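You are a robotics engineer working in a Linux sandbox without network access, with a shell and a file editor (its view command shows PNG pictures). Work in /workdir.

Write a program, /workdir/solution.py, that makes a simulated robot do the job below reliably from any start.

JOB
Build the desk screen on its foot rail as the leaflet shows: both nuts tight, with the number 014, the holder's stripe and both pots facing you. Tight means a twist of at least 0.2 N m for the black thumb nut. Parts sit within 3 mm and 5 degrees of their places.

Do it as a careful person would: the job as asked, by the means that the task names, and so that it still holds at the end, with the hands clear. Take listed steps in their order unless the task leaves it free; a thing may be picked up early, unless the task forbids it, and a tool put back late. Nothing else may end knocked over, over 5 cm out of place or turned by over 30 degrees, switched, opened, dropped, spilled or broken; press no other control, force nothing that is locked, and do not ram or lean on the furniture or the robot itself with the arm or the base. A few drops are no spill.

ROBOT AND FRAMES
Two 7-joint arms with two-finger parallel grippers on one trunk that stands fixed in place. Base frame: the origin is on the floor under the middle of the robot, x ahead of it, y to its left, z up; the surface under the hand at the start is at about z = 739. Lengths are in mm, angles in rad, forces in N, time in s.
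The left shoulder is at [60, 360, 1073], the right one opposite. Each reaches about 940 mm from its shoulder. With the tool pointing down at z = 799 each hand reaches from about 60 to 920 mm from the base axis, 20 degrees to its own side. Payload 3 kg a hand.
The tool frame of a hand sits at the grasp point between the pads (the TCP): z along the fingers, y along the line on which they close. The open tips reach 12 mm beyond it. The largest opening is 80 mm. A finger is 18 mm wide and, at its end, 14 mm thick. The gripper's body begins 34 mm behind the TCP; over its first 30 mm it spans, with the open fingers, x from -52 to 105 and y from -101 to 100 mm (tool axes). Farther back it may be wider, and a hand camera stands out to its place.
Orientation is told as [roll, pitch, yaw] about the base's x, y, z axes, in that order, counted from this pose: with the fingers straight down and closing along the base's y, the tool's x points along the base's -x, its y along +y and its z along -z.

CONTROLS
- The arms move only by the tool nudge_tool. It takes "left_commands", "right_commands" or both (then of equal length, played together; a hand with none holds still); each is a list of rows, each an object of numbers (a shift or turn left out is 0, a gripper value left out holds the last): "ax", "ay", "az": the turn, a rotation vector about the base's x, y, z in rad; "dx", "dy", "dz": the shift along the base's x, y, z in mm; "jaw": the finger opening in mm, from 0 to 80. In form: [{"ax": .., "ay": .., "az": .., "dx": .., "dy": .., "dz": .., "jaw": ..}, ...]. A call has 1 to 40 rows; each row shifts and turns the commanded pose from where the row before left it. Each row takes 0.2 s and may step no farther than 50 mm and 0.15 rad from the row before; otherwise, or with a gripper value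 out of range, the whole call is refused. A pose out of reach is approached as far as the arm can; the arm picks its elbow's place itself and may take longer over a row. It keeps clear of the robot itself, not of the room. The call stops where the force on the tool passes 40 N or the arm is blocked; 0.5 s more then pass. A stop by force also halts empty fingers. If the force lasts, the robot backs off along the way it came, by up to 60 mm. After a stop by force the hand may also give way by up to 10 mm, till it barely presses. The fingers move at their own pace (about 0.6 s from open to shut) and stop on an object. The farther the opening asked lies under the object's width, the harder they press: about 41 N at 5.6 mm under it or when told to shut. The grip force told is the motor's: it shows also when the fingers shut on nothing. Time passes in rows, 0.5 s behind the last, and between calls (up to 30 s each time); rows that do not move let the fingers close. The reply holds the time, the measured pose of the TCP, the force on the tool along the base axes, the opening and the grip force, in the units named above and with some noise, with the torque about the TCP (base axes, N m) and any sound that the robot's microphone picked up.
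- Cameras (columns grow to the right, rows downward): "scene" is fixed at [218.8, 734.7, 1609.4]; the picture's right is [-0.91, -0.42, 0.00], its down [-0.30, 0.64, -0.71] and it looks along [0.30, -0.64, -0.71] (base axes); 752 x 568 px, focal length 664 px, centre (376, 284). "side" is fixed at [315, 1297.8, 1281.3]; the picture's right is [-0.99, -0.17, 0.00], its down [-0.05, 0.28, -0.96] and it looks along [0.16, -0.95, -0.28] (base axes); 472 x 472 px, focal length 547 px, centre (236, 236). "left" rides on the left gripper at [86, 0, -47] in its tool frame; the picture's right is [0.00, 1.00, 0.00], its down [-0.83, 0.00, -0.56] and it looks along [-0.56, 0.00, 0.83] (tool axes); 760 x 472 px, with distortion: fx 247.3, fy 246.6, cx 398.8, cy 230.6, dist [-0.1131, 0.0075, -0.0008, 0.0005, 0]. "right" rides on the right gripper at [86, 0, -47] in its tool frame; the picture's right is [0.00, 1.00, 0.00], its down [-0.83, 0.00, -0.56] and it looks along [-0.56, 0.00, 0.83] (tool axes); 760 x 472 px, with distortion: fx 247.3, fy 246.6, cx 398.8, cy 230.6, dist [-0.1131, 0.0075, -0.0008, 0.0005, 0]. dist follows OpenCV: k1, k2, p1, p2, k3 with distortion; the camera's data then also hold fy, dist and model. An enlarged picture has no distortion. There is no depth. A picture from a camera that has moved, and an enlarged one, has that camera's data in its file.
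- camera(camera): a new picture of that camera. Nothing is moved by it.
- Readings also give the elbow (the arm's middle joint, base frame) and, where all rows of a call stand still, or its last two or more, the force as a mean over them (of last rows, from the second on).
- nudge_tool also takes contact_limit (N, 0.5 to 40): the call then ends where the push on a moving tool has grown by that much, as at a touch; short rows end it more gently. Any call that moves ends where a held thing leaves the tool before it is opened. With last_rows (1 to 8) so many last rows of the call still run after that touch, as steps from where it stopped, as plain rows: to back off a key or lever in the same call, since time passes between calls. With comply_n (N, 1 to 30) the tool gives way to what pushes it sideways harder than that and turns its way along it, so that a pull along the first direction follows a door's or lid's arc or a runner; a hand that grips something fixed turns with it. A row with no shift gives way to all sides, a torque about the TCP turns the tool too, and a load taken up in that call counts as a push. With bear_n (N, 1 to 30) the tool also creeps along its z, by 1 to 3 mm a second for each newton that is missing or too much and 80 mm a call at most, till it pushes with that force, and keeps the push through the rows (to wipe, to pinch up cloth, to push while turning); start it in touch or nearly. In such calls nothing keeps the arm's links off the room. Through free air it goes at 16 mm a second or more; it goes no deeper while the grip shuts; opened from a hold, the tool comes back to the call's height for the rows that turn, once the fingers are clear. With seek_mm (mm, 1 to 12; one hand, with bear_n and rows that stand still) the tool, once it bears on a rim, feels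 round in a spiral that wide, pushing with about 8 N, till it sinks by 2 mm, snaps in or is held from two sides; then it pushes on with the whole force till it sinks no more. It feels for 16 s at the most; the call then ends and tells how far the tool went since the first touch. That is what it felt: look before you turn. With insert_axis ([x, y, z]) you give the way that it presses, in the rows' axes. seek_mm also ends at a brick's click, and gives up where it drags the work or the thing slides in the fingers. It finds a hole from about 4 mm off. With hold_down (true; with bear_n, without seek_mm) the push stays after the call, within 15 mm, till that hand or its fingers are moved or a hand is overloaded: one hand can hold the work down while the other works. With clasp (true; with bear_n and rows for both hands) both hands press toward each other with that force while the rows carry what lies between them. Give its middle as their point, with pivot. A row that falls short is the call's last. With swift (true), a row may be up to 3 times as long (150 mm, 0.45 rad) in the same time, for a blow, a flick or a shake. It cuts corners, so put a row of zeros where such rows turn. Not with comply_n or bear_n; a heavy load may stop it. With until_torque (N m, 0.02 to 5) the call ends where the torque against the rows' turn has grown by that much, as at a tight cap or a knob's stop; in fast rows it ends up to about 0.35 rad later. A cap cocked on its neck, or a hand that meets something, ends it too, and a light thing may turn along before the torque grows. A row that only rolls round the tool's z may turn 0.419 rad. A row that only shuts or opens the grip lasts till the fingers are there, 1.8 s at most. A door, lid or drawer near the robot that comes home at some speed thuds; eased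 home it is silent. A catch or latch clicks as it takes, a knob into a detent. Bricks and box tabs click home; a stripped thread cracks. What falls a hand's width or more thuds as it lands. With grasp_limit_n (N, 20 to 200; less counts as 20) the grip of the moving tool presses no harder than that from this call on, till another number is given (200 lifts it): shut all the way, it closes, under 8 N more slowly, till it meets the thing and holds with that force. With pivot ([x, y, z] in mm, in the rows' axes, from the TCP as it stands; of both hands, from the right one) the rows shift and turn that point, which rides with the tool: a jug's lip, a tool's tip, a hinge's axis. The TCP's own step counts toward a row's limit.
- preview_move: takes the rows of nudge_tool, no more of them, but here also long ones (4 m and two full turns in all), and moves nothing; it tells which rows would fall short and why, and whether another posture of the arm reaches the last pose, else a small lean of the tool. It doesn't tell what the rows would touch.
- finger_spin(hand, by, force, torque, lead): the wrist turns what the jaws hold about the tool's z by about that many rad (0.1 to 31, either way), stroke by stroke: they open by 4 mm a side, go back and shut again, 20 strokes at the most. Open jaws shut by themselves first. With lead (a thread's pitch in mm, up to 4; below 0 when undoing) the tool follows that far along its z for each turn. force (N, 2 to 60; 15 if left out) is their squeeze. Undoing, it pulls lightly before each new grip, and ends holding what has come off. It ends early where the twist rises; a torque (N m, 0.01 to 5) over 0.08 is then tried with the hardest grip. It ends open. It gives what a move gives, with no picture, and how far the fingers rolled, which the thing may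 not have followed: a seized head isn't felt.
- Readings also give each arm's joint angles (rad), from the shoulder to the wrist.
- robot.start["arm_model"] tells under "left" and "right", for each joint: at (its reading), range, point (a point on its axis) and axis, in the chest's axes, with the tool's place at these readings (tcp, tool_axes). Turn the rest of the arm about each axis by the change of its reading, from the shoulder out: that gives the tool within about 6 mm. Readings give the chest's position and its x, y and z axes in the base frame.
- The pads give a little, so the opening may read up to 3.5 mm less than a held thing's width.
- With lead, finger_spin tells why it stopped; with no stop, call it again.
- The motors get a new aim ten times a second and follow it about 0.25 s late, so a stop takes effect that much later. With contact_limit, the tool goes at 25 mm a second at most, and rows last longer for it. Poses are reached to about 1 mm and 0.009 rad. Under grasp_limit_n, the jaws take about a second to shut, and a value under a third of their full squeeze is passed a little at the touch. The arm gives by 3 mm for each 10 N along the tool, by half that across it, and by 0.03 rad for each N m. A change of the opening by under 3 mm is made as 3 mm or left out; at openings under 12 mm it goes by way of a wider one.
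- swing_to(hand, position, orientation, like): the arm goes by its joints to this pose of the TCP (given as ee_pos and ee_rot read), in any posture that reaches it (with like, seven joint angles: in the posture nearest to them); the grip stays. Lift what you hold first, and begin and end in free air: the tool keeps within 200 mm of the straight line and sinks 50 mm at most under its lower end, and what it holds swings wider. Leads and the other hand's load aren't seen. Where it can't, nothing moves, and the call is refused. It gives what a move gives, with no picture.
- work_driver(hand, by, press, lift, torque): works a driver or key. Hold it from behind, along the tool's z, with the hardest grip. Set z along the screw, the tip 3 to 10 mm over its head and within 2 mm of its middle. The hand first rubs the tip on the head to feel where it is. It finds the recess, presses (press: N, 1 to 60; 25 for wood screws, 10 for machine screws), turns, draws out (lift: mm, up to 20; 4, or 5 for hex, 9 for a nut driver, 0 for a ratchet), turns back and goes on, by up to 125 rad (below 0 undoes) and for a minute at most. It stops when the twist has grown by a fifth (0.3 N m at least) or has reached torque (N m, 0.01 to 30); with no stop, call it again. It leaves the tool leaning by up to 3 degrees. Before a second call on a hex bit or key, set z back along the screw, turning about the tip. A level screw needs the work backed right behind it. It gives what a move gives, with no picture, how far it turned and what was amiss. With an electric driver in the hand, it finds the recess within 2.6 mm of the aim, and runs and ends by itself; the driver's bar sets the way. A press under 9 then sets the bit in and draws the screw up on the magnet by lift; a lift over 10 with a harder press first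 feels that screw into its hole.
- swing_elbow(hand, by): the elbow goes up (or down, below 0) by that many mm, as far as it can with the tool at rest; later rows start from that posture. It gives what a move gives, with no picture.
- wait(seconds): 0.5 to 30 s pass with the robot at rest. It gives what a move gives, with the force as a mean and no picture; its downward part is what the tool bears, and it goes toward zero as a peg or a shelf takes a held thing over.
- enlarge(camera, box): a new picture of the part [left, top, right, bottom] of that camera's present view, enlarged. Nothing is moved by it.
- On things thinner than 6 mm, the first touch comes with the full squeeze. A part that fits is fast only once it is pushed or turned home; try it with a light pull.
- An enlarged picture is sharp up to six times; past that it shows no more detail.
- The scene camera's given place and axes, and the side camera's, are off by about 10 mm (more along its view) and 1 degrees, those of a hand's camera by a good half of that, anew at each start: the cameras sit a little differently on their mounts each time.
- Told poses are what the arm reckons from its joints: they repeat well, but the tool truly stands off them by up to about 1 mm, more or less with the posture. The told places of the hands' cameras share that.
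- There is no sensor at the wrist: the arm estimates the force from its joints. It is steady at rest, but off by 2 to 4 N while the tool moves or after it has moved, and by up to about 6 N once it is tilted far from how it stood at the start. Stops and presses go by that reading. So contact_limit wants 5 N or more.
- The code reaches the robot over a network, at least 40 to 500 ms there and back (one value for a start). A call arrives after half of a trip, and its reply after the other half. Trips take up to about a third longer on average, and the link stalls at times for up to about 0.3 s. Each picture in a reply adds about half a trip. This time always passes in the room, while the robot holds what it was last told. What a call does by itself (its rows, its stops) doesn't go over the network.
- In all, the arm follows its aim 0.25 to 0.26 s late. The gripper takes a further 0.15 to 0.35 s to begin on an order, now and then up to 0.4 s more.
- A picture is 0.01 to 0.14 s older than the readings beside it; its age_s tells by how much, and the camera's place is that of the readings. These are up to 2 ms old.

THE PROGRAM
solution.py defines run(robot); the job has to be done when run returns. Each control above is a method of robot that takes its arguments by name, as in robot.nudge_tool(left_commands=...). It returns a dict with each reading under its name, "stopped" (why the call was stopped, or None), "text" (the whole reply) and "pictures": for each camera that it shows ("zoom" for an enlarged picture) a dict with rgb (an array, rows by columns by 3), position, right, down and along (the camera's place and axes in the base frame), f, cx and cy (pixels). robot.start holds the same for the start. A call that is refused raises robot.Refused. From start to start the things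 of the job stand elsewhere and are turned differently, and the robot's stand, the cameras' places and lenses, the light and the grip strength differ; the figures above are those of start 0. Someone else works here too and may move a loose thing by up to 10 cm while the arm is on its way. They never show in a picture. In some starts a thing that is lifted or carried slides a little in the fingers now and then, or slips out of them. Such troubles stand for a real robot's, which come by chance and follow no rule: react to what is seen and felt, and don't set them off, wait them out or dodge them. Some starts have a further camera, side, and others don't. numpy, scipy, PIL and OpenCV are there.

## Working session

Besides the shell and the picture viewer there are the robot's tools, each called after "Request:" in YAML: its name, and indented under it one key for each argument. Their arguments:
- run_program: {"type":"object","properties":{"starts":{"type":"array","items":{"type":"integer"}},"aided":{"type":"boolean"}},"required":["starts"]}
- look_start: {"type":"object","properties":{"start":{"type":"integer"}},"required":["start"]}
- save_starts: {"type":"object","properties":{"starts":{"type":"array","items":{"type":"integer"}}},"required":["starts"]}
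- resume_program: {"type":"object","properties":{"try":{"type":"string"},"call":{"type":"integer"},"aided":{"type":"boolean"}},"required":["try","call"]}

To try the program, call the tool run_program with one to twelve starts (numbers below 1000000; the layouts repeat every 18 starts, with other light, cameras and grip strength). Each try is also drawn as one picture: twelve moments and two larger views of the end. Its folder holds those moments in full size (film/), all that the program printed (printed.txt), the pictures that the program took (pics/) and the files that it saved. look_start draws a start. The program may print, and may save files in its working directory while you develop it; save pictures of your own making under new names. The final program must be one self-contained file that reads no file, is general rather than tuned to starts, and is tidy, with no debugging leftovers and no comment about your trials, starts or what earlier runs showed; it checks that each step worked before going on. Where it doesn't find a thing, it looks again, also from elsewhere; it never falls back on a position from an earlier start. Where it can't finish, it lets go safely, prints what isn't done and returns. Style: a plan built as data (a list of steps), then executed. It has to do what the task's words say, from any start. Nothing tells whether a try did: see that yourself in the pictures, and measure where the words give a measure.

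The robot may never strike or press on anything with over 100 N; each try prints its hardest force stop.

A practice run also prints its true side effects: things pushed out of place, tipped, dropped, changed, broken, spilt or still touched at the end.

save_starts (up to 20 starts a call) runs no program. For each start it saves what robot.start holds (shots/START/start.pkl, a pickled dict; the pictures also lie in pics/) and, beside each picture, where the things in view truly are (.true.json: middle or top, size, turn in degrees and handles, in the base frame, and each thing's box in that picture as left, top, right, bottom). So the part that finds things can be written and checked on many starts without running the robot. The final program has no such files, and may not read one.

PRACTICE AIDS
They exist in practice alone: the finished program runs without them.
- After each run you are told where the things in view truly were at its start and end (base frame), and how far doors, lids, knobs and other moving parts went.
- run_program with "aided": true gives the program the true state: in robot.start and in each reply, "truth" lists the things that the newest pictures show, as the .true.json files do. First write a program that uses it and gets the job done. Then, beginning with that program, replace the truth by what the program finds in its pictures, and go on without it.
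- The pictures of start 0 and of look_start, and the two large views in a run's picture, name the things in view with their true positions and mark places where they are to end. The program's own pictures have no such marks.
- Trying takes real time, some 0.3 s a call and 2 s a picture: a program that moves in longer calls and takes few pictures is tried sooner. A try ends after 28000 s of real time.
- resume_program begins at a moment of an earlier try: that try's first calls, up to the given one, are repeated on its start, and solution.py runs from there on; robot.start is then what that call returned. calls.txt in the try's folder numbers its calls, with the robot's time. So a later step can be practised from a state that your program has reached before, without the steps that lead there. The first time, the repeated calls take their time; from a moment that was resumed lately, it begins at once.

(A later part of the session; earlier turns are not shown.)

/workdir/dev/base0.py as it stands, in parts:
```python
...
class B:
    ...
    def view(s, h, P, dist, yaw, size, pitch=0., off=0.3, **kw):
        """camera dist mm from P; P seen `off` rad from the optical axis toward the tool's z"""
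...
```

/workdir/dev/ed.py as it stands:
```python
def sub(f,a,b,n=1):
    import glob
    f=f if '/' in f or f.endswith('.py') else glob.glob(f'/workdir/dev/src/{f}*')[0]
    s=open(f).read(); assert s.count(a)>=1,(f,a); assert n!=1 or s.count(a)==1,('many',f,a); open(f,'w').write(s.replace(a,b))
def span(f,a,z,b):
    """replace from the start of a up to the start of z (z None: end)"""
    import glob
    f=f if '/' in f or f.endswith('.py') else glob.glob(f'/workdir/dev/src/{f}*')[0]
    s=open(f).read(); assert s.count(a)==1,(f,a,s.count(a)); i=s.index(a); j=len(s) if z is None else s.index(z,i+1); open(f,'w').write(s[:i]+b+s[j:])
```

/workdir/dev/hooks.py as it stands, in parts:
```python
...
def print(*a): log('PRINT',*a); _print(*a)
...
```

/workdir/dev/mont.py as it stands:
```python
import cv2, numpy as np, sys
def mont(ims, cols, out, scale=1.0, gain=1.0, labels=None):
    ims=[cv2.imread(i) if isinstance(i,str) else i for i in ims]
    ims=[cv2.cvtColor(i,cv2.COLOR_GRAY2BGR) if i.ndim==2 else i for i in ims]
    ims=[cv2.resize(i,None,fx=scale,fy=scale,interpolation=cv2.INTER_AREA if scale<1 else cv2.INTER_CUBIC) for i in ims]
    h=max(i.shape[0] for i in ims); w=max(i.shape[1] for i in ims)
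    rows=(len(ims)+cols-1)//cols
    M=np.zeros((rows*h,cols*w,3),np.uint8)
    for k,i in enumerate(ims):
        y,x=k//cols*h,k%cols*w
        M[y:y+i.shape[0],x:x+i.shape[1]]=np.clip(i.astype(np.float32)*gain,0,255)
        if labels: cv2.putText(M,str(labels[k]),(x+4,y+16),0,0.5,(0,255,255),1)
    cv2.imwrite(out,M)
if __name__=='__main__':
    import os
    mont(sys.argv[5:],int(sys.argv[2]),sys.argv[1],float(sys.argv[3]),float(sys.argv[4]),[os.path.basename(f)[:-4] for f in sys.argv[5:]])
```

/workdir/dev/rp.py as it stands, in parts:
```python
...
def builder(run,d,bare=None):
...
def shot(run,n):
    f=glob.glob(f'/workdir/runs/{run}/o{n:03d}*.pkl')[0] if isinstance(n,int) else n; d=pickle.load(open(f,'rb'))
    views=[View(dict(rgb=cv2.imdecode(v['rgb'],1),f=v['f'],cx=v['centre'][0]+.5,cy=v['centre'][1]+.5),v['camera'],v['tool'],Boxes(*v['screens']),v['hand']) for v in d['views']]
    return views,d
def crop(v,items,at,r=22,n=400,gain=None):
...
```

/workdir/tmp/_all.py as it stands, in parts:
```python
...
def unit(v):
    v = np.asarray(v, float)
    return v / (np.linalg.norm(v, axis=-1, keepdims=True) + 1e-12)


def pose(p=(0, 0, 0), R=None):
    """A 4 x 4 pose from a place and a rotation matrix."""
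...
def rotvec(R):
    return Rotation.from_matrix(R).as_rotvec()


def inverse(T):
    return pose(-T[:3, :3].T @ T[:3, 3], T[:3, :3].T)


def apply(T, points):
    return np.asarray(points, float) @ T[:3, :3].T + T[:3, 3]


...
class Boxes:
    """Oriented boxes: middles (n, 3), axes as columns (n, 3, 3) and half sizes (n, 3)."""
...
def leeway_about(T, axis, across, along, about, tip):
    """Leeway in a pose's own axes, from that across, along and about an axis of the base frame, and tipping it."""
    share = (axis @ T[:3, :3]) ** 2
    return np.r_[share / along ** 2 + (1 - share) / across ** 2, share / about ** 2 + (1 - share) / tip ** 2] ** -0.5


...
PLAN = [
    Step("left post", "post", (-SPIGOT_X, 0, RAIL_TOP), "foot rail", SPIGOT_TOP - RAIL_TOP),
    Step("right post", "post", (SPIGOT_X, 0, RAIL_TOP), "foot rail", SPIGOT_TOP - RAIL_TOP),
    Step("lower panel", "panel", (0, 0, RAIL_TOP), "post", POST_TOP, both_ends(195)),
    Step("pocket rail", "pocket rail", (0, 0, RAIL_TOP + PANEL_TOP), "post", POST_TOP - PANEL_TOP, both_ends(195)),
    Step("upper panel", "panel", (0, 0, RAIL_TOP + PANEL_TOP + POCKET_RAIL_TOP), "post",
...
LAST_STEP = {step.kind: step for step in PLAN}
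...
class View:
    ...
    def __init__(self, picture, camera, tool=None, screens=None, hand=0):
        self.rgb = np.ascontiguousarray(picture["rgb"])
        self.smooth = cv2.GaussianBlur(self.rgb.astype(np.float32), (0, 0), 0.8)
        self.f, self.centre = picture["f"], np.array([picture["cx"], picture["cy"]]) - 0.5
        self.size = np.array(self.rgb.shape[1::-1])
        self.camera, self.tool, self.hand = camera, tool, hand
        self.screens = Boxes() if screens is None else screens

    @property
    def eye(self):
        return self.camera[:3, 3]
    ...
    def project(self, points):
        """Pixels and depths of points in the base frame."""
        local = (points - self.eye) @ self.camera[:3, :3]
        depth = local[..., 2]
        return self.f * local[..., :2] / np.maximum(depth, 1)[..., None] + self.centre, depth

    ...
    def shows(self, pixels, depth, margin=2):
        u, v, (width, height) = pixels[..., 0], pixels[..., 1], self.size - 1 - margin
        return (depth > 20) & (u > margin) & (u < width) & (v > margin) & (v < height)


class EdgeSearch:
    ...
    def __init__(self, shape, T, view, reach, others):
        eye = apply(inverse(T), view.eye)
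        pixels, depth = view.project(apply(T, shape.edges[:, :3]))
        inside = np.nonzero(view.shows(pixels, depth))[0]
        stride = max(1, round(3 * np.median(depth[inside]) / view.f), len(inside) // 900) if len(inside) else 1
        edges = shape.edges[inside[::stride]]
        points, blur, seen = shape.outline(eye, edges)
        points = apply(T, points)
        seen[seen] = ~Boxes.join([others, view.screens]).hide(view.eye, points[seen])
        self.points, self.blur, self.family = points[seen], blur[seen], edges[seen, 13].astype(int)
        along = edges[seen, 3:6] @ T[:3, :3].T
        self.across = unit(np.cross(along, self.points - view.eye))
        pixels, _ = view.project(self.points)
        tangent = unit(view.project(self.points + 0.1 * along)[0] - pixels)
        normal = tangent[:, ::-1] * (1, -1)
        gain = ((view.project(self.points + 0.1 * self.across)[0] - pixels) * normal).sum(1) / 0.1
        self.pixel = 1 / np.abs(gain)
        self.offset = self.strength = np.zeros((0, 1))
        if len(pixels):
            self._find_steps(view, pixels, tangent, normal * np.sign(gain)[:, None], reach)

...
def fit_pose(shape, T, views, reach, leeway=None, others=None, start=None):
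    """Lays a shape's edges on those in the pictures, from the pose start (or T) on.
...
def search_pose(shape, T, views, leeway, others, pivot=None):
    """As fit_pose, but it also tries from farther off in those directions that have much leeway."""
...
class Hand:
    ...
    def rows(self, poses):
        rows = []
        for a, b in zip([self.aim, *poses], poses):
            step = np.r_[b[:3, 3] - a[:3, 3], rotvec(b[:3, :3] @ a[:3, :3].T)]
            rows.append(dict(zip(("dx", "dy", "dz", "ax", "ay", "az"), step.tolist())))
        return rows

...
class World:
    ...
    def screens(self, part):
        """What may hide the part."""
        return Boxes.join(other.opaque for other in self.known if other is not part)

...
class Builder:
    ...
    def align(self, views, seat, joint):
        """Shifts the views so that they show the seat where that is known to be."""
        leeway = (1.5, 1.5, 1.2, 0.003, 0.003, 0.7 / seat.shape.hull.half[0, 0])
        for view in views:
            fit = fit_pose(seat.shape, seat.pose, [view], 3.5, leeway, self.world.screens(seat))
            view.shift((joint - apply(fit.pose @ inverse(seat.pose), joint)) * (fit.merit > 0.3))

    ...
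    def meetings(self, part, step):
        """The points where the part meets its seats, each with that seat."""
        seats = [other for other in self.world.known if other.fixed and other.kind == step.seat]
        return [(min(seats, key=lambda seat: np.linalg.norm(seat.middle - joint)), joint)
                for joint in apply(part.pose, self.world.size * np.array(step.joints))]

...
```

```bash
cd /workdir; grep -A1 "thud" runs/0{28,29,30,31,32,33,34}*/log.txt | cut -c6-150 | grep -v "^$" | head -50; grep -n "^LONG\|^MARKED" dev/src/*; grep -n "def hand_boxes" -A22 dev/src/*; cat dev/src/27_grips* | head -90
```

```text
028_start24/log.txt:[1659 c828]    stop nudge_tool right stopped in row 5 (right hand): the held thing left the tool; the commanded pose is now t
028_start24/log.txt-[1659 c828] PRINT tile 0: the tile 0 has slipped out of the fingers
028_start27/log.txt:[2228 c1169]    stop swing_to right stopped (right hand): the held thing left the tool; the commanded pose is now the measure
028_start27/log.txt-[2228 c1169] PRINT tile 4: the tile 4 has slipped out of the fingers
028_start28/log.txt:[ 320 c185]    stop nudge_tool right None F [ 1.2 -0.4 -1.6] M [190.  30. 240.] w 55.4 heard: thud
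028_start28/log.txt-[ 320 c185] MOVE right post real 435 cpu 65
028_start30/log.txt:[1573 c691]    stop swing_to left stopped (left hand): the held thing left the tool; the commanded pose is now the measured  
028_start30/log.txt-[1573 c691] PRINT tile 1: the tile 1 has slipped out of the fingers
029_start40/log.txt:[1816 c790]    stop nudge_tool right None F [ 0.7  0.  -0.6] M [-40. -20.  90.] w 80.0 heard: thud, thud
029_start40/log.txt-[1818 c791] PRINT tile 4: the tile 4 has slipped out of the fingers
029_start40/log.txt:[2158 c982]    stop nudge_tool right None F [-0.5  0.3 -2.3] M [ -90. -100.   50.] w 6.0 heard: thud, thud
029_start40/log.txt-[2158 c982]   picked w 6.0 F [-0.5  0.3 -2.3] o074
029_start40/log.txt:[2570 c1209]    stop swing_to right stopped (right hand): the force on the tool passed its limit at 48 N (the readings are fr
029_start40/log.txt-[2570 c1209] PRINT tile 4: the right arm stopped: stopped (right hand): the force on the tool passed its limit at 48 N (the r
029_start42/log.txt:[1599 c707]    stop nudge_tool right None F [-0.4  0.4  0. ] M [  40.  -20. -180.] w 80.0 heard: thud
029_start42/log.txt-[1601 c708] PRINT tile 0: the tile 0 has slipped out of the fingers
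029_start43/log.txt:[1436 c652]    stop nudge_tool right None F [-0.6  1.4 -2.3] M [-150.  100.  260.] w 80.1 heard: thud
029_start43/log.txt-[1438 c653] PRINT tile 0: the tile 0 has slipped out of the fingers
029_start43/log.txt:[1750 c852]    stop nudge_tool right None F [-2.5  3.9 -2.2] M [-170. -190.  -10.] w 79.8 heard: thud, thud
029_start43/log.txt-[1751 c853] PRINT tile 4: the tile 4 has slipped out of the fingers
029_start43/log.txt:[2235 c1199]    stop nudge_tool left None F [ 2.9 -0.7 -0.1] M [  50. -100.  140.] w 6.5 heard: thud
029_start43/log.txt-[2235 c1199]    bring True [-0.6 -0.6 -0.7 -2.8 -1.5 -2.5] F [ 2.9 -0.7 -0.1] M [  50. -100.  140.]
029_start43/log.txt:[2756 c1556]    stop nudge_tool left None F [ 3.3  1.1 -1.2] M [ 120.   40. -110.] w 2.9 heard: thud
029_start43/log.txt-[2758 c1557]   dragged by [-42. -42.   0.]
029_start44/log.txt:[1567 c674]    stop nudge_tool left None F [1.5 0.5 0.4] M [ 60. 230. -40.] w 80.0 heard: thud, thud
029_start44/log.txt-[1568 c675] PRINT tile 0: the tile 0 has slipped out of the fingers
029_start45/log.txt:[1567 c829]    stop nudge_tool right None F [ 1.  -0.6  0.2] M [310. 170. 260.] w 80.0 heard: thud, thud
029_start45/log.txt-[1569 c830] PRINT tile 4: the tile 4 has slipped out of the fingers
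029_start45/log.txt:[2019 c1117]    stop nudge_tool right None F [ 0.9  0.8 -0.7] M [ 40.  10. 270.] w 79.4 heard: thud
029_start45/log.txt-[2022 c1118] PRINT caddy: the caddy has slipped out of the fingers
030_start36/log.txt:[ 343 c191]    stop nudge_tool left stopped in row 4 (left hand): the held thing left the tool; the commanded pose is now the
030_start36/log.txt-[ 343 c191] PRINT lower panel: the holder has slipped out of the fingers
030_start37/log.txt:[1404 c623]    stop swing_to right stopped (right hand): the held thing left the tool; the commanded pose is now the measured
030_start37/log.txt-[1404 c623] PRINT holder: the holder has slipped out of the fingers
030_start39/log.txt:[2504 c1150]    stop swing_to right stopped (right hand): the held thing left the tool; the commanded pose is now the measure
030_start39/log.txt-[2504 c1150] PRINT caddy: the caddy has slipped out of the fingers
030_start46/log.txt:[1500 c779]    stop swing_to left stopped (left hand): the held thing left the tool; the commanded pose is now the measured  
030_start46/log.txt-[1500 c779] PRINT tile 1: the tile 1 has slipped out of the fingers
030_start47/log.txt:[1551 c724]    stop swing_to left stopped (left hand): the held thing left the tool; the commanded pose is now the measured  
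030_start47/log.txt-[1551 c724] PRINT tile 0: the tile 0 has slipped out of the fingers
030_start47/log.txt:[1642 c776]    stop swing_to right stopped (right hand): the held thing left the tool; the commanded pose is now the measured
030_start47/log.txt-[1642 c776] PRINT tile 0: the tile 0 has slipped out of the fingers
030_start49/log.txt:[ 458 c266]    stop nudge_tool left stopped in row 5 (left hand): the held thing left the tool; the commanded pose is now the
030_start49/log.txt-[ 458 c266] PRINT upper panel: the top rail has slipped out of the fingers
030_start50/log.txt:[1620 c801]    stop swing_to right stopped (right hand): the held thing left the tool; the commanded pose is now the measured
030_start50/log.txt-[1620 c801] PRINT tile 4: the tile 4 has slipped out of the fingers
031_start51/log.txt:[  94 c47]    stop nudge_tool right None F [-0.1 -1.7  0.2] M [  30. -180.  -10.] w 79.7 heard: thud, thud
031_start51/log.txt-[  96 c48] PRINT left post: the post has slipped out of the fingers
031_start52/log.txt:[  92 c49]    stop nudge_tool right None F [ 2.1 -2.  -0.4] M [270. 110. -60.] w 79.4 heard: thud
031_start52/log.txt-[  93 c50] PRINT left post: the post has slipped out of the fingers
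dev/src/25_parts.py:13:MARKED = ("holder", *TILES)  # only a mark tells their front from their back
dev/src/25_parts.py:16:LONG = ("panel", "top rail", "pocket rail", "post")
dev/src/27_grips.py:12:def hand_boxes(opening):
dev/src/27_grips.py-13-    """The gripper in its tool frame: the fingers, then its body, its plug, its camera and its flange."""
dev/src/27_grips.py-14-    pieces = (9, 0, 14.5, -6, 12), (9.5, 6, 20.5, -14, -6), (10.5, 11, 26, -34, -14)
dev/src/27_grips.py-15-    fingers = [((-half, k * (opening / 2 + inner), z0), (half, k * (opening / 2 + outer), z1)) for k in SIDES
dev/src/27_grips.py-16-               for half, inner, outer, z0, z1 in pieces]
dev/src/27_grips.py-17-    return Boxes.spanning(fingers + [((-31, -102, -100), (31, 102, -34)), ((-53, -17, -80), (-31, 17, -34)),
dev/src/27_grips.py-18-                                     ((31, -18, -85), (108, 18, -36)), ((-48, -90, -160), (48, 90, -100))])
dev/src/27_grips.py-19-
dev/src/27_grips.py-20-
dev/src/27_grips.py-21-def hands_at(tools, openings, swept=0.0):
dev/src/27_grips.py-22-    """The gripper's boxes at many poses and openings, drawn out backward by swept."""
dev/src/27_grips.py-23-    shut = hand_boxes(0)
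dev/src/27_grips.py-24-    boxes = Boxes(shut.middle - swept / 2 * Z, shut.axes, shut.half + swept / 2 * Z).at(tools)
dev/src/27_grips.py-25-    spread = np.multiply.outer(np.broadcast_to(openings, len(tools)) / 2, np.sign(shut.middle[:, 1]))
dev/src/27_grips.py-26-    boxes.middle += (spread[..., None] * tools[:, None, :3, 1]).reshape(-1, 3)
dev/src/27_grips.py-27-    return boxes
dev/src/27_grips.py-28-
dev/src/27_grips.py-29-
dev/src/27_grips.py-30-def pinches(kind, size):
dev/src/27_grips.py-31-    """Where the pads can take a kind of part: (closing axis, width, the points between the pads, cost, the
dev/src/27_grips.py-32-    number of directions round that axis from which the hand may come)."""
dev/src/27_grips.py-33-    if kind == "post":
dev/src/27_grips.py-34-        spots = [z * Z for z in (214, 217, 195, 150, 110, 85, 60)]
# ---------------------------------------------------------------- the gripper and its grips

DOWN = np.diag([-1.0, 1.0, -1.0])  # the tool's axes at zero roll, pitch and yaw
OPEN = 80.0
FINGERS = 6  # how many of the hand's boxes are the fingers'


def pointing(yaw, pitch=0.0):
    return turn(yaw * Z) @ turn(pitch * Y) @ DOWN


def hand_boxes(opening):
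    """The gripper in its tool frame: the fingers, then its body, its plug, its camera and its flange."""
    pieces = (9, 0, 14.5, -6, 12), (9.5, 6, 20.5, -14, -6), (10.5, 11, 26, -34, -14)
    fingers = [((-half, k * (opening / 2 + inner), z0), (half, k * (opening / 2 + outer), z1)) for k in SIDES
               for half, inner, outer, z0, z1 in pieces]
    return Boxes.spanning(fingers + [((-31, -102, -100), (31, 102, -34)), ((-53, -17, -80), (-31, 17, -34)),
                                     ((31, -18, -85), (108, 18, -36)), ((-48, -90, -160), (48, 90, -100))])


def hands_at(tools, openings, swept=0.0):
    """The gripper's boxes at many poses and openings, drawn out backward by swept."""
    shut = hand_boxes(0)
    boxes = Boxes(shut.middle - swept / 2 * Z, shut.axes, shut.half + swept / 2 * Z).at(tools)
    spread = np.multiply.outer(np.broadcast_to(openings, len(tools)) / 2, np.sign(shut.middle[:, 1]))
    boxes.middle += (spread[..., None] * tools[:, None, :3, 1]).reshape(-1, 3)
    return boxes


def pinches(kind, size):
    """Where the pads can take a kind of part: (closing axis, width, the points between the pads, cost, the
    number of directions round that axis from which the hand may come)."""
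    if kind == "post":
        spots = [z * Z for z in (214, 217, 195, 150, 110, 85, 60)]
        return [(Y, 24, spots, 0, 16), (X, 32, spots[2:], 0.6, 16)]
    if kind == "nut":
        turns = [turn(k * np.pi / 18 * Z) for k in range(18)]
        return ([(x, 27, [12 * Z], 0, 16) for x, _, _ in turns[::3]] + [(Z, 16, [8 * Z], 1, 16)]
                + [(x, 27, [5 * Z], 1, 16) for x, _, _ in turns[::6]]
                + [(x, 27, [z * Z + k * 3 * y for z in (12, 18) for k in SIDES], 1.5, 1) for x, y, _ in turns])
    if kind in TILES:
        spots = [z * Z for z in (40, 26, 12)]
        return [(Y, 6 / size, spots, 0, 16), (X, 2 * TILES[kind][1], spots, 1, 16), (Z, 52, spots[1:2], 1, 16)]
    if kind in POTS:
        z = POTS[kind][1] - 10
        return [(X, 56, [(0, -9, z)], 0, 64), (X, 56, [(0, 0, z), (0, 9, z)], 0, 32), (Y, 52, [(0, 4, z)], 0.6, 16),
                (Y, 2.7, [(0, -20.55, z)], 1.5, 16), (X, 2.7, [(k * 26.65, 0, z) for k in SIDES], 1.5, 16),
                (X, 56, [10 * Z, (z + 10) / 2 * Z], 0.6, 16)]
    width, height, z, places = {"panel": (12.1, PANEL_TOP, 77, (45, 90, 160)),
                                "holder": (23.8, HOLDER_TOP, 8, (22, 56)),
                                "pocket rail": (12, POCKET_RAIL_TOP, 19, (35, 68, 150)),
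                                "top rail": (26.2, TOP_RAIL_TOP, 7, (15, 30, 45))}[kind]
    spots = [(x, 0, z) for x in (0, *places, *-np.array(places))]
    core = [(x, 0, height / 2) for x, _, _ in spots]
    return ([(Y, width, spots, 0, 16)] + [(Z, height, core, 0.3, 16)] * (height < 60)
            + [(np.cross(up, X), 25.6, core, 2, 16) for up in ON_PEGS if kind == "holder"])


class Grips:
    """The ways to hold a part: the tool's poses in its frame, the widths between the pads and what each costs."""

    PAD, PAD_AHEAD = 9.0, 3.0  # half a pad's side, and how far its middle lies beyond the TCP

    def __init__(self, kind, shape, size):
        rows, half = [], shape.boxes.half[0]
        deepest = half - np.clip(0.4 * half, 1.2, 3.5) * (1, 1, kind != "nut")
        for axis, width, spots, cost, count in pinches(kind, size):
            angles = np.linspace(-np.pi, np.pi, count, endpoint=False)
            for spot, angle, side in itertools.product(size * np.array(spots), angles, SIDES):
                way = turn(angle * axis) @ (X if axis[2] else Z)
                toward = np.sign(way) * (np.abs(way) > 0.6) * (axis == 0)
                tip = (spot - shape.middle) * toward + self.PAD * (abs(np.cos(angle)) + abs(np.sin(angle)))
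                spot = spot - toward * np.maximum(tip - deepest, 0)
                rows.append((pose(spot - self.PAD_AHEAD * way, frame(way, side * axis)), size * width, cost))
        tools, widths, costs = map(np.array, zip(*rows))
        pad = np.mgrid[-8:9:2, 0:1, -8:9:2].reshape(3, -1).T + self.PAD_AHEAD * Z
        borne = np.min([[shape.filled(apply(tool, pad + k * (width / 2 - 0.8) * Y)).mean() for k in SIDES]
                        for tool, width in zip(tools, widths)], axis=1)
        keep = borne > (0.05 if kind in TILES else 0.15)
        keep &= [self._clears(shape, tool, width) for tool, width in zip(tools, widths)]
        self.tools, self.widths, self.costs = tools[keep], widths[keep], (costs + 1.5 * (1 - borne) ** 2)[keep]

    @staticmethod
    def _clears(shape, tool, width):
        hand, grid = hand_boxes(width + 2), np.mgrid[-1:1:5j, -1:1:3j, -1:1:5j].reshape(3, -1).T
        fingers = (hand.middle[:FINGERS, None] + hand.half[:FINGERS, None] * grid).reshape(-1, 3)
        return not shape.filled(apply(tool, fingers)).any() and hand[FINGERS:].at(tool).gaps(shape.boxes).min() > 2


def like_poses(kind, T):
```

```bash
cd /workdir/dev; cat > t1.py <<'E'
from rp import *
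run='034_start87'; rows=[]
for n in (15,16,31):
    views,d=shot(run,n); b=builder(run,d['world']); h=[h for h in b.hands if h.load][0]; part=h.load
    step=PLAN[2]; m=b.meetings(part,step); m.sort(key=lambda it:h.side*it[1][1]); M=[m[0],m[0],m[1]]
    for v,(seat,j) in zip(views,M): b.align([v],seat,j)
    E=part.pose; lee=leeway_about(E,h.pose[:3,1],4,2.4,.05,.006)
    fs=[fit_pose(part.shape,E,views,3,lee,b.world.screens(part),E@pose(k*X)) for k in (-9,-4.5,0,4.5)]
    print(n,[('%.2f %.0f'%(f.merit,f.evidence),(inverse(E)@f.pose)[:3,3].round(1)) for f in fs])
    f=fs[2]
    print([ '%.2f %d'%(g.support,g.samples) for g in [fit_pose(part.shape,f.pose,[v],1,np.ones(6)*1e-4,b.world.screens(part)) for v in views]])
    rows.append(np.hstack([crop(v,[(part.shape,f.pose)],j+25*Z,r=55,n=440) for v,(s,j) in zip(views,M)]))
cv2.imwrite('../tmp/a.jpg',np.vstack(rows))
E
python3 t1.py
```

```text
15 [('0.46 9', array([-1.9,  1.4,  1.3])), ('0.45 9', array([-1.9,  1.7,  1.3])), ('0.45 9', array([-1.8,  1.7,  1.3])), ('0.52 11', array([ 3.2, -1.1,  2.2]))]
['0.26 53', '0.28 146', '0.62 351']
16 [('0.47 10', array([-0.7, -0.5, -0.4])), ('0.47 10', array([-0.8, -0.6, -0.4])), ('0.47 10', array([-0.8, -0.6, -0.4])), ('0.47 10', array([ 3.6, -2. , -0. ]))]
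['0.35 54', '0.23 147', '0.66 367']
31 [('0.47 10', array([-5.2,  3.7,  0.9])), ('0.45 9', array([-0.8,  1.6,  1.3])), ('0.45 9', array([-0.7,  1.4,  1.5])), ('0.54 11', array([4.2, 0.1, 2.1]))]
['0.55 49', '0.17 144', '0.63 345']
```

View /workdir/tmp/a.jpg

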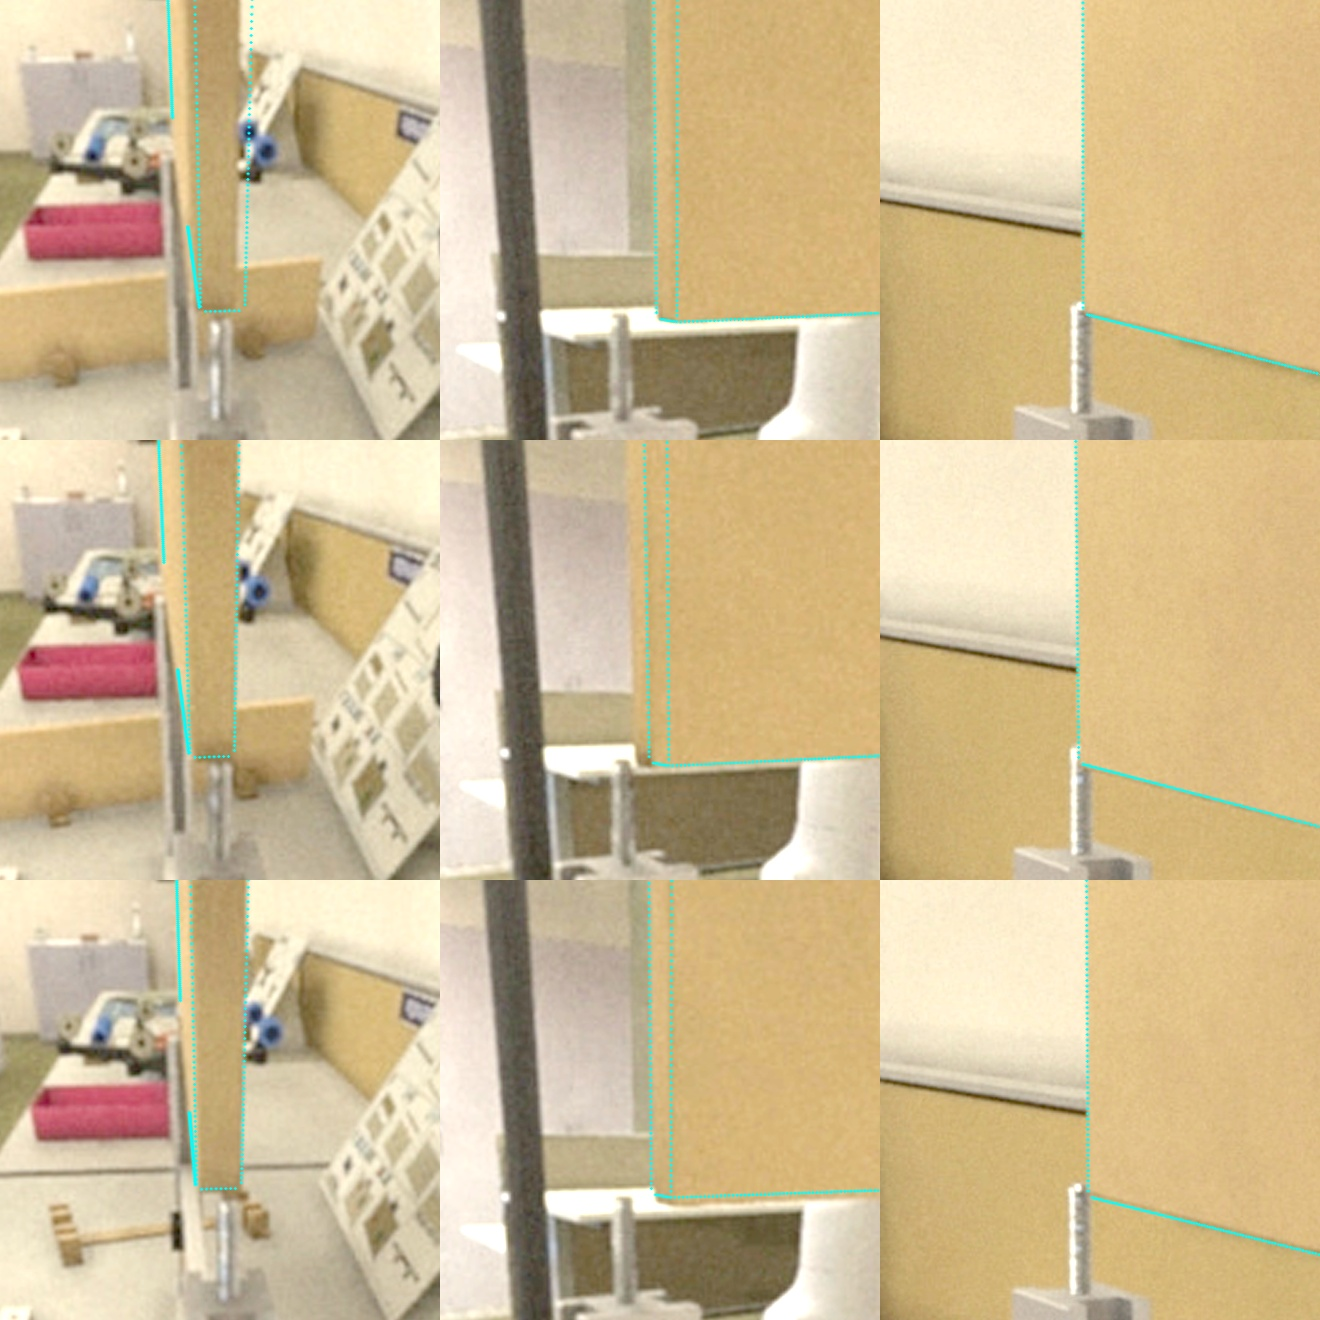

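```bash
cd /workdir/dev; grep -n "def leeway_about" -A8 src/*; cat > t2.py <<'E'
from rp import *
import re,collections
fs=sorted(glob.glob('/workdir/runs/03[34]_*/o*_sightpanel.pkl'))[int(sys.argv[1])::2]
for f in fs:
    run=f.split('/')[3]; views,d=shot(run,f); b=builder(run,d['world']); h=[h for h in b.hands if h.load][0]; part=h.load
    if len(views)!=3: continue
    step=PLAN[2]; m=b.meetings(part,step); m.sort(key=lambda it:h.side*it[1][1]); M=[m[0],m[0],m[1]]
    for v,(seat,j) in zip(views,M): b.align([v],seat,j)
    E=part.pose; out=[]
    for t in (.006,.015):
        g=search_pose(part.shape,E,views,leeway_about(E,h.pose[:3,1],4,2.4,.05,t),b.world.screens(part),h.grasp[:3,3]); D=inverse(E)@g.pose
        out.append(np.r_[g.merit,D[:3,3],rotvec(D[:3,:3])*1000])
    ang=[np.degrees(np.arccos(abs(unit(j-v.eye)@E[:3,0]))).round() for v,(s,j) in zip(views,M)]
    print(run[4:],f.split('/')[-1][:4],'%.2f %.2f'%(out[0][0],out[1][0]),*([out[0][1:].round(1),out[1][1:].round(1),'DIFF'] if np.abs(out[0]-out[1])[1:4].max()>1 else []),np.array(ang,int),flush=True)
E
(python3 t2.py 0 > ../tmp/a0.txt & python3 t2.py 1 > ../tmp/a1.txt; wait); cat ../tmp/a[01].txt | sort | cut -c6-
```

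```text
src/25_parts.py:134:def leeway_about(T, axis, across, along, about, tip):
src/25_parts.py-135-    """Leeway in a pose's own axes, from that across, along and about an axis of the base frame, and tipping it."""
src/25_parts.py-136-    share = (axis @ T[:3, :3]) ** 2
src/25_parts.py-137-    return np.r_[share / along ** 2 + (1 - share) / across ** 2, share / about ** 2 + (1 - share) / tip ** 2] ** -0.5
67 o014 0.67 0.67 [54 63 29]
67 o024 0.61 0.61 [53 62 29]
68 o013 0.65 0.65 [39 58 15]
68 o023 0.60 0.60 [39 58 15]
69 o015 0.62 0.63 [21 64 28]
69 o023 0.67 0.67 [21 64 28]
70 o017 0.79 0.79 [40 84 17]
70 o025 0.74 0.74 [54 84 16]
71 o015 0.66 0.66 [77 26 16]
71 o023 0.57 0.57 [77 55 16]
72 o015 0.69 0.69 [53 80 35]
72 o025 0.68 0.68 [53 80 35]
73 o013 0.67 0.67 [82 23 36]
73 o021 0.63 0.63 [81 54 35]
74 o015 0.77 0.77 [54 79 55]
74 o023 0.73 0.73 [54 79 55]
75 o016 0.66 0.67 [54 79 33]
75 o024 0.74 0.74 [54 78 33]
76 o017 0.72 0.72 [22 62 30]
76 o025 0.77 0.77 [53 61 23]
77 o018 0.70 0.70 [53 66 20]
77 o029 0.68 0.68 [53 65 20]
78 o015 0.67 0.67 [22 75 29]
78 o023 0.68 0.68 [22 75 29]
79 o018 0.64 0.64 [54 57 56]
79 o030 0.62 0.62 [54 58 56]
80 o016 0.59 0.59 [22 62 18]
80 o028 0.64 0.64 [53 62 38]
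81 o013 0.74 0.74 [54 80 34]
81 o030 0.78 0.78 [53 77 24]
82 o019 0.55 0.55 [21 66 21]
82 o027 0.56 0.56 [21 67 21]
83 o015 0.73 0.73 [21 65 41]
83 o023 0.72 0.72 [53 65 41]
84 o013 0.73 0.73 [69 31 23]
84 o021 0.73 0.73 [69 56 23]
85 o011 0.77 0.77 [54 63 29]
85 o026 0.76 0.76 [53 62 29]
86 o013 0.60 0.60 [55 58 26]
86 o023 0.65 0.65 [54 58 26]
87 o015 0.51 0.49 [ 3.2 -1.1  2.2 -2.7 -7.5 -5.1] [ -7.3   1.8   1.3   0.3   4.3 -16. ] DIFF [21 64 28]
87 o016 0.47 0.46 [22 64 28]
87 o018 0.15 0.16 [21 64 28]
87 o019 0.33 0.36 [  1.2  -3.6  -2.8  -4.6   0.7 -16.1] [  3.1   5.1  -0.9 -24.1   7.  -44.7] DIFF [22 64 50]
87 o020 0.49 0.49 [22 64 28]
87 o022 0.54 0.54 [21 64 28]
87 o023 0.48 0.48 [22 64 28]
87 o031 0.54 0.54 [21 65 27]
87 o032 0.29 0.29 [22 64 23]
87 o033 0.49 0.49 [ -5.1  -0.6   7.1   2.2 -61.1   0.8] [ -1.6   2.1   6.8   5.1 -57.3  22.7] DIFF [22 64 28]
88 o017 0.64 0.64 [55 61 17]
88 o025 0.62 0.62 [55 61 16]
89 o015 0.75 0.75 [78 55 16]
89 o023 0.79 0.79 [78 25 15]
90 o015 0.71 0.71 [53 80 39]
90 o025 0.70 0.70 [80 24 25]
```

```bash
cd /workdir/dev; grep -h "survey" ../runs/033_start69/log.txt ../runs/034_start87/log.txt ../runs/03*_start51/log.txt | cut -c1-70 | sed -n '1,3p;$p'; cat > t1.py <<'E'
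from rp import *
rows=[]
for run,n in (('033_start69',15),('034_start87',15),('034_start87',23)):
    views,d=shot(run,n); b=builder(run,d['world']); h=[h for h in b.hands if h.load][0]; part=h.load
    step=PLAN[2]; m=b.meetings(part,step); m.sort(key=lambda it:h.side*it[1][1]); M=[m[0],m[0],m[1]]
    print(run,n,'foot',b.world.foot.pose[:3,3],rotvec(b.world.foot.pose[:3,:3])*1000,b.world.size)
    for v,(seat,j) in zip(views,M):
        f=fit_pose(seat.shape,seat.pose,[v],3.5,(1.5,1.5,1.2,.003,.003,.7/seat.shape.hull.half[0,0]),b.world.screens(seat)); D=inverse(seat.pose)@f.pose
        print('  post %.2f %d'%(f.merit,f.samples),D[:3,3],rotvec(D[:3,:3])*1000)
        b.align([v],seat,j)
    E=part.pose; lee=leeway_about(E,h.pose[:3,1],4,2.4,.05,.006)
    for vs in ([0,1],[1,2],[0,2],[0,1,2]):
        f=fit_pose(part.shape,E,[views[k] for k in vs],3,lee,b.world.screens(part)); D=inverse(E)@f.pose; print('  ',vs,'%.2f'%f.merit,D[:3,3],rotvec(D[:3,:3])*1000)
        if vs==[0,1]: g=f
    rows.append(np.hstack([crop(v,[(part.shape,g.pose),(s.shape,s.pose)],j-10*Z,r=45,n=440) for v,(s,j) in zip(views,M)]))
cv2.imwrite('../tmp/a.jpg',np.vstack(rows))
E
python3 t1.py
```

```text
[  25 c27] survey o000 size 1.037 table 738.8 [True, True] tol:53[433 
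[  31 c27] survey o000 size 1.035 table 739.4 [True, True] tol:38[435 
[ 198 c111] survey o006 size 1.035 table 739.4 [True, True] tol:36[436
[1518 c833] survey o053 size 1.036 table 739.0 [True, True] nut:57[551
033_start69 15 foot [599.94  92.76 738.78] [   -0.       0.01 -1485.26] 1.0367475225102147
  post 0.53 248 [-0.4   1.66 -0.38] [  1.    -0.22 -31.37]
  post 0.64 268 [0.69 1.26 0.87] [-0.36  0.19 -1.59]
  post 0.59 523 [-0.09  0.88 -0.2 ] [ -1.23   0.6  -11.74]
   [0, 1] 0.60 [-0.91 -1.76  0.4 ] [-0.8  -1.34  0.65]
   [1, 2] 0.69 [0.92 0.54 0.91] [-2.26 -0.65  8.14]
   [0, 2] 0.65 [ 0.17 -1.28  1.4 ] [-4.81 -3.7  -2.67]
   [0, 1, 2] 0.62 [0.77 0.29 0.95] [-2.58 -0.82  6.61]
034_start87 15 foot [602.39  92.09 739.38] [    0.     -0.  -1486.8] 1.035439080708944
  post 0.58 230 [ 1.55 -0.32 -0.04] [ -0.43   0.47 -28.97]
  post 0.52 259 [-0.71 -0.97  1.45] [ 0.59  0.44 -4.99]
  post 0.56 539 [1.54 1.29 0.82] [-0.47 -0.12  4.05]
   [0, 1] 0.51 [-2.21 -1.21  0.02] [ 0.16 -0.13 -1.2 ]
   [1, 2] 0.53 [1.19 3.33 1.15] [ 1.63  2.34 12.08]
   [0, 2] 0.60 [-6.78  1.63  1.59] [ -0.88   2.22 -15.71]
   [0, 1, 2] 0.45 [-1.8   1.7   1.26] [ 1.94  2.83 -3.96]
034_start87 23 foot [602.39  92.09 739.38] [    0.     -0.  -1486.8] 1.035439080708944
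  post 0.55 273 [ 1.02 -0.67  0.19] [-1.64  0.41 -8.56]
  post 0.52 257 [-0.29 -1.01  1.39] [ 0.46  0.06 17.9 ]
  post 0.55 535 [1.45 1.01 0.74] [-1.41  0.39  9.75]
   [0, 1] 0.46 [-0.59 -2.16 -2.88] [ 1.42 -7.66  3.47]
   [1, 2] 0.54 [ 2.31  2.1  -0.45] [ 1.75  2.14 16.69]
   [0, 2] 0.59 [-0.03 -0.92  0.61] [-2.92 -5.53 -4.15]
   [0, 1, 2] 0.48 [-0.7  -0.69  0.35] [-2.08 -3.79 -4.62]
```

View /workdir/tmp/a.jpg

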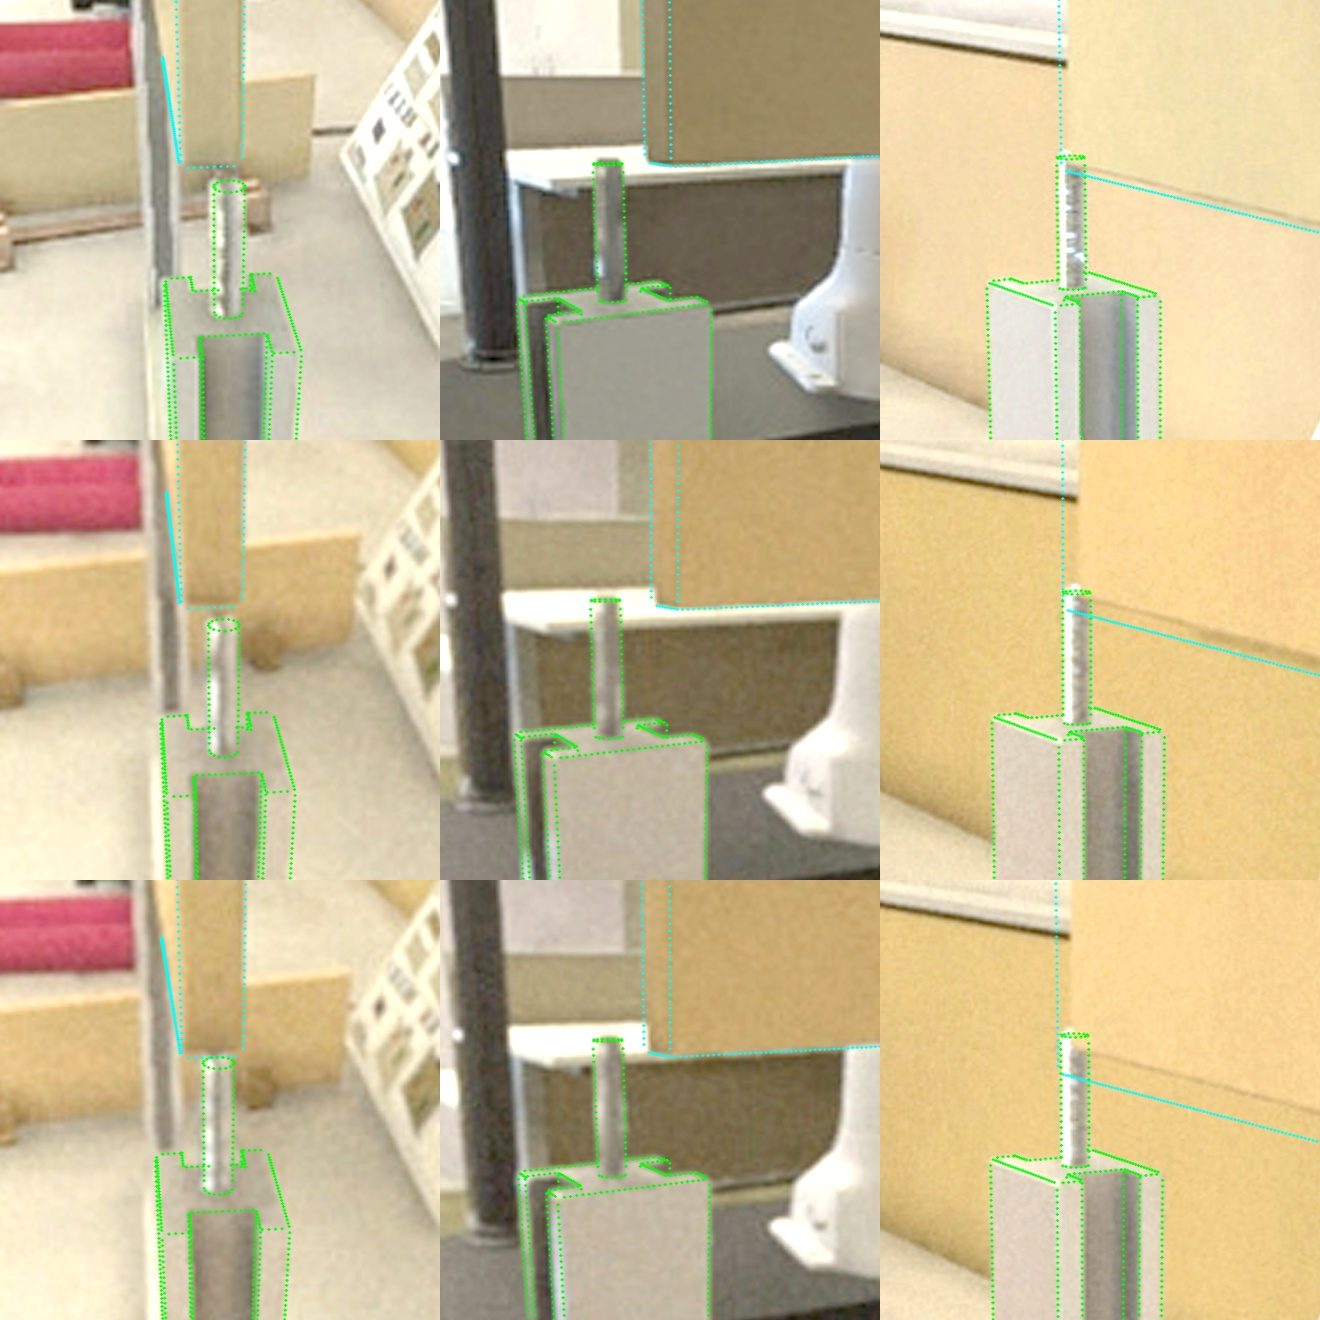

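```bash
cd /workdir/dev; cp -r src ../tmp/src_ctx10; cat > e1.py <<'E'
from ed import *
sub('30','''        self.screens = Boxes() if screens is None else screens

''','''        self.screens = Boxes() if screens is None else screens
        self.anchor = None  # where it has been shifted to agree with a known part: it then counts only near there

''')
sub('30','''        pixels, depth = view.project(apply(T, shape.edges[:, :3]))
        inside = np.nonzero(view.shows(pixels, depth))[0]
''','''        points = apply(T, shape.edges[:, :3])
        pixels, depth = view.project(points)
        near = view.anchor is None or np.linalg.norm(points - view.anchor, axis=1) < RADIUS
        inside = np.nonzero(view.shows(pixels, depth) & near)[0]
''')
E
python3 e1.py; cat > t2.py <<'E'
from rp import *
import lib
fs=sorted(glob.glob('/workdir/runs/%s/o*_sight%s.pkl'%(sys.argv[2],sys.argv[3])))[int(sys.argv[1])::2]
for f in fs:
    run=f.split('/')[3]; views,d=shot(run,f); b=builder(run,d['world']); h=[h for h in b.hands if h.load][0]; part=h.load
    if len(views)!=3 or views[2].hand!=views[0].hand: continue
    step=LAST_STEP[part.kind]; m=b.meetings(part,step); m.sort(key=lambda it:h.side*it[1][1]); M=[m[0],m[0],m[1]]
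    for v,(seat,j) in zip(views,M): b.align([v],seat,j)
    E=part.pose; out=[]; J=b.world.size*np.array(step.joints)
    for r,t in ((None,.006),(120,.006),(120,.015)):
        lib.RADIUS=r
        for v,(s,j) in zip(views,M): v.anchor=j if r else None
        g=search_pose(part.shape,E,views,leeway_about(E,h.pose[:3,1],4,2.4,.05,t),b.world.screens(part),h.grasp[:3,3]); D=apply(inverse(E)@g.pose,J)-J
        out.append((g.merit,np.r_[D[:,0].mean(),D[:,1],D[:,2]]))
    diff=max(np.abs(out[0][1]-o[1]).max() for o in out)
    print(run[9:],f.split('/')[-1][:4],*['%.2f'%o[0] for o in out],'%.1f'%diff,*([o[1].round(1) for o in out] if diff>1.5 else []),flush=True)
E
(python3 t2.py 0 '03[34]_*' panel > ../tmp/a0.txt & python3 t2.py 1 '03[34]_*' panel > ../tmp/a1.txt; wait); cat ../tmp/a[01].txt | sort | tr -s ' '
```

```text
67 o014 0.67 0.69 0.69 0.4
67 o024 0.61 0.69 0.69 0.5
68 o013 0.65 0.68 0.68 0.2
68 o023 0.60 0.67 0.67 0.4
69 o015 0.62 0.63 0.63 3.5 [ 0.8 -1. 1.6 0.8 1.1] [-0.9 -0.3 -1.8 0.8 0.7] [-0.9 -0.4 -1.8 0.8 0.7]
69 o023 0.67 0.66 0.67 0.4
70 o017 0.79 0.78 0.78 0.3
70 o025 0.74 0.73 0.73 0.2
71 o015 0.66 0.70 0.70 1.3
71 o023 0.57 0.68 0.68 1.6 [ 0.9 -1.4 -0.3 -0.2 -1. ] [ 1.2 -1.3 -0.3 -1.8 -0.7] [ 1.2 -1.3 -0.3 -1.8 -0.7]
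72 o015 0.69 0.69 0.69 0.2
72 o025 0.68 0.69 0.69 0.1
73 o013 0.67 0.71 0.71 0.2
73 o021 0.63 0.70 0.70 0.2
74 o015 0.77 0.78 0.78 0.2
74 o023 0.73 0.74 0.74 0.2
75 o016 0.66 0.72 0.72 0.4
75 o024 0.74 0.70 0.70 0.3
76 o017 0.72 0.76 0.76 0.4
76 o025 0.77 0.78 0.78 0.2
77 o018 0.70 0.73 0.73 0.3
77 o029 0.68 0.74 0.74 0.5
78 o015 0.67 0.70 0.70 0.4
78 o023 0.68 0.72 0.71 0.2
79 o018 0.64 0.66 0.66 0.1
79 o030 0.62 0.67 0.67 0.3
80 o016 0.59 0.54 0.55 0.9
80 o028 0.64 0.68 0.67 0.2
81 o013 0.74 0.76 0.76 0.3
81 o030 0.78 0.73 0.73 0.3
82 o019 0.55 0.52 0.52 0.5
82 o027 0.56 0.56 0.56 0.9
83 o015 0.73 0.76 0.77 0.4
83 o023 0.72 0.81 0.81 0.5
84 o013 0.73 0.72 0.72 0.5
84 o021 0.73 0.72 0.72 0.3
85 o011 0.77 0.83 0.83 0.4
85 o026 0.76 0.80 0.80 0.3
86 o013 0.60 0.58 0.58 0.1
86 o023 0.65 0.64 0.64 0.1
87 o015 0.51 0.54 0.54 5.8 [ 3.2 -0. -2.1 0.6 3.7] [-2.6 2.6 -1.7 3. 0.1] [-2.6 2.6 -1.7 2.9 0.1]
87 o016 0.47 0.54 0.54 4.2 [-0.8 0.7 -1.9 -0.3 -0.5] [ 3.5 -1.5 -2.3 -0.8 -0.8] [ 3.4 -1.6 -2.4 -0.8 -0.8]
87 o018 0.15 0.26 0.27 8.7 [ 3.1 -0.3 -3.1 2.4 -2.8] [ 1.6 -1.2 -7.4 3.3 -3.4] [-5. 5.1 -3.3 11.1 -3.2]
87 o019 0.33 0.37 0.41 8.0 [ 1.2 -0.3 -6.9 -2.7 -2.9] [ 2.9 5.3 -2.3 1.5 -2.4] [ 2.2 7.7 -3.4 1.7 -2.6]
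87 o020 0.49 0.50 0.50 6.0 [ 0.6 3.9 5.4 -0.4 5.1] [-5.4 6.7 6.3 2. 0.4] [-5.4 7. 6.4 1.9 0.4]
87 o022 0.54 0.58 0.58 1.2
87 o023 0.48 0.48 0.48 2.9 [-0.7 0.2 -1.6 -0.4 1.1] [-1.1 0.4 -1.6 0.1 -1.7] [-1.2 0.4 -1.7 0.1 -1.7]
87 o031 0.54 0.53 0.53 5.2 [ 4.2 1. -0.7 0.6 3.5] [-1. 3.2 -0.3 1.3 -0.3] [-1.1 3.3 -0.3 1.3 -0.3]
87 o032 0.29 0.30 0.33 8.5 [ 3.9 3.7 -1.4 -2.7 -1.2] [ 3.7 1.9 -1.3 5.8 6. ] [ 1.7 2.7 -6.4 2.1 5.9]
87 o033 0.49 0.39 0.38 14.8 [-5.1 -0.7 -0.4 -5.2 19.5] [-5.9 -0.8 -0.6 -3.1 4.9] [-3.5 -1.5 -6.2 -3.1 4.6]
88 o017 0.64 0.62 0.61 0.2
88 o025 0.62 0.63 0.63 0.7
89 o015 0.75 0.77 0.77 0.2
89 o023 0.79 0.79 0.79 0.2
90 o015 0.71 0.73 0.73 0.1
90 o025 0.70 0.73 0.73 0.7
```

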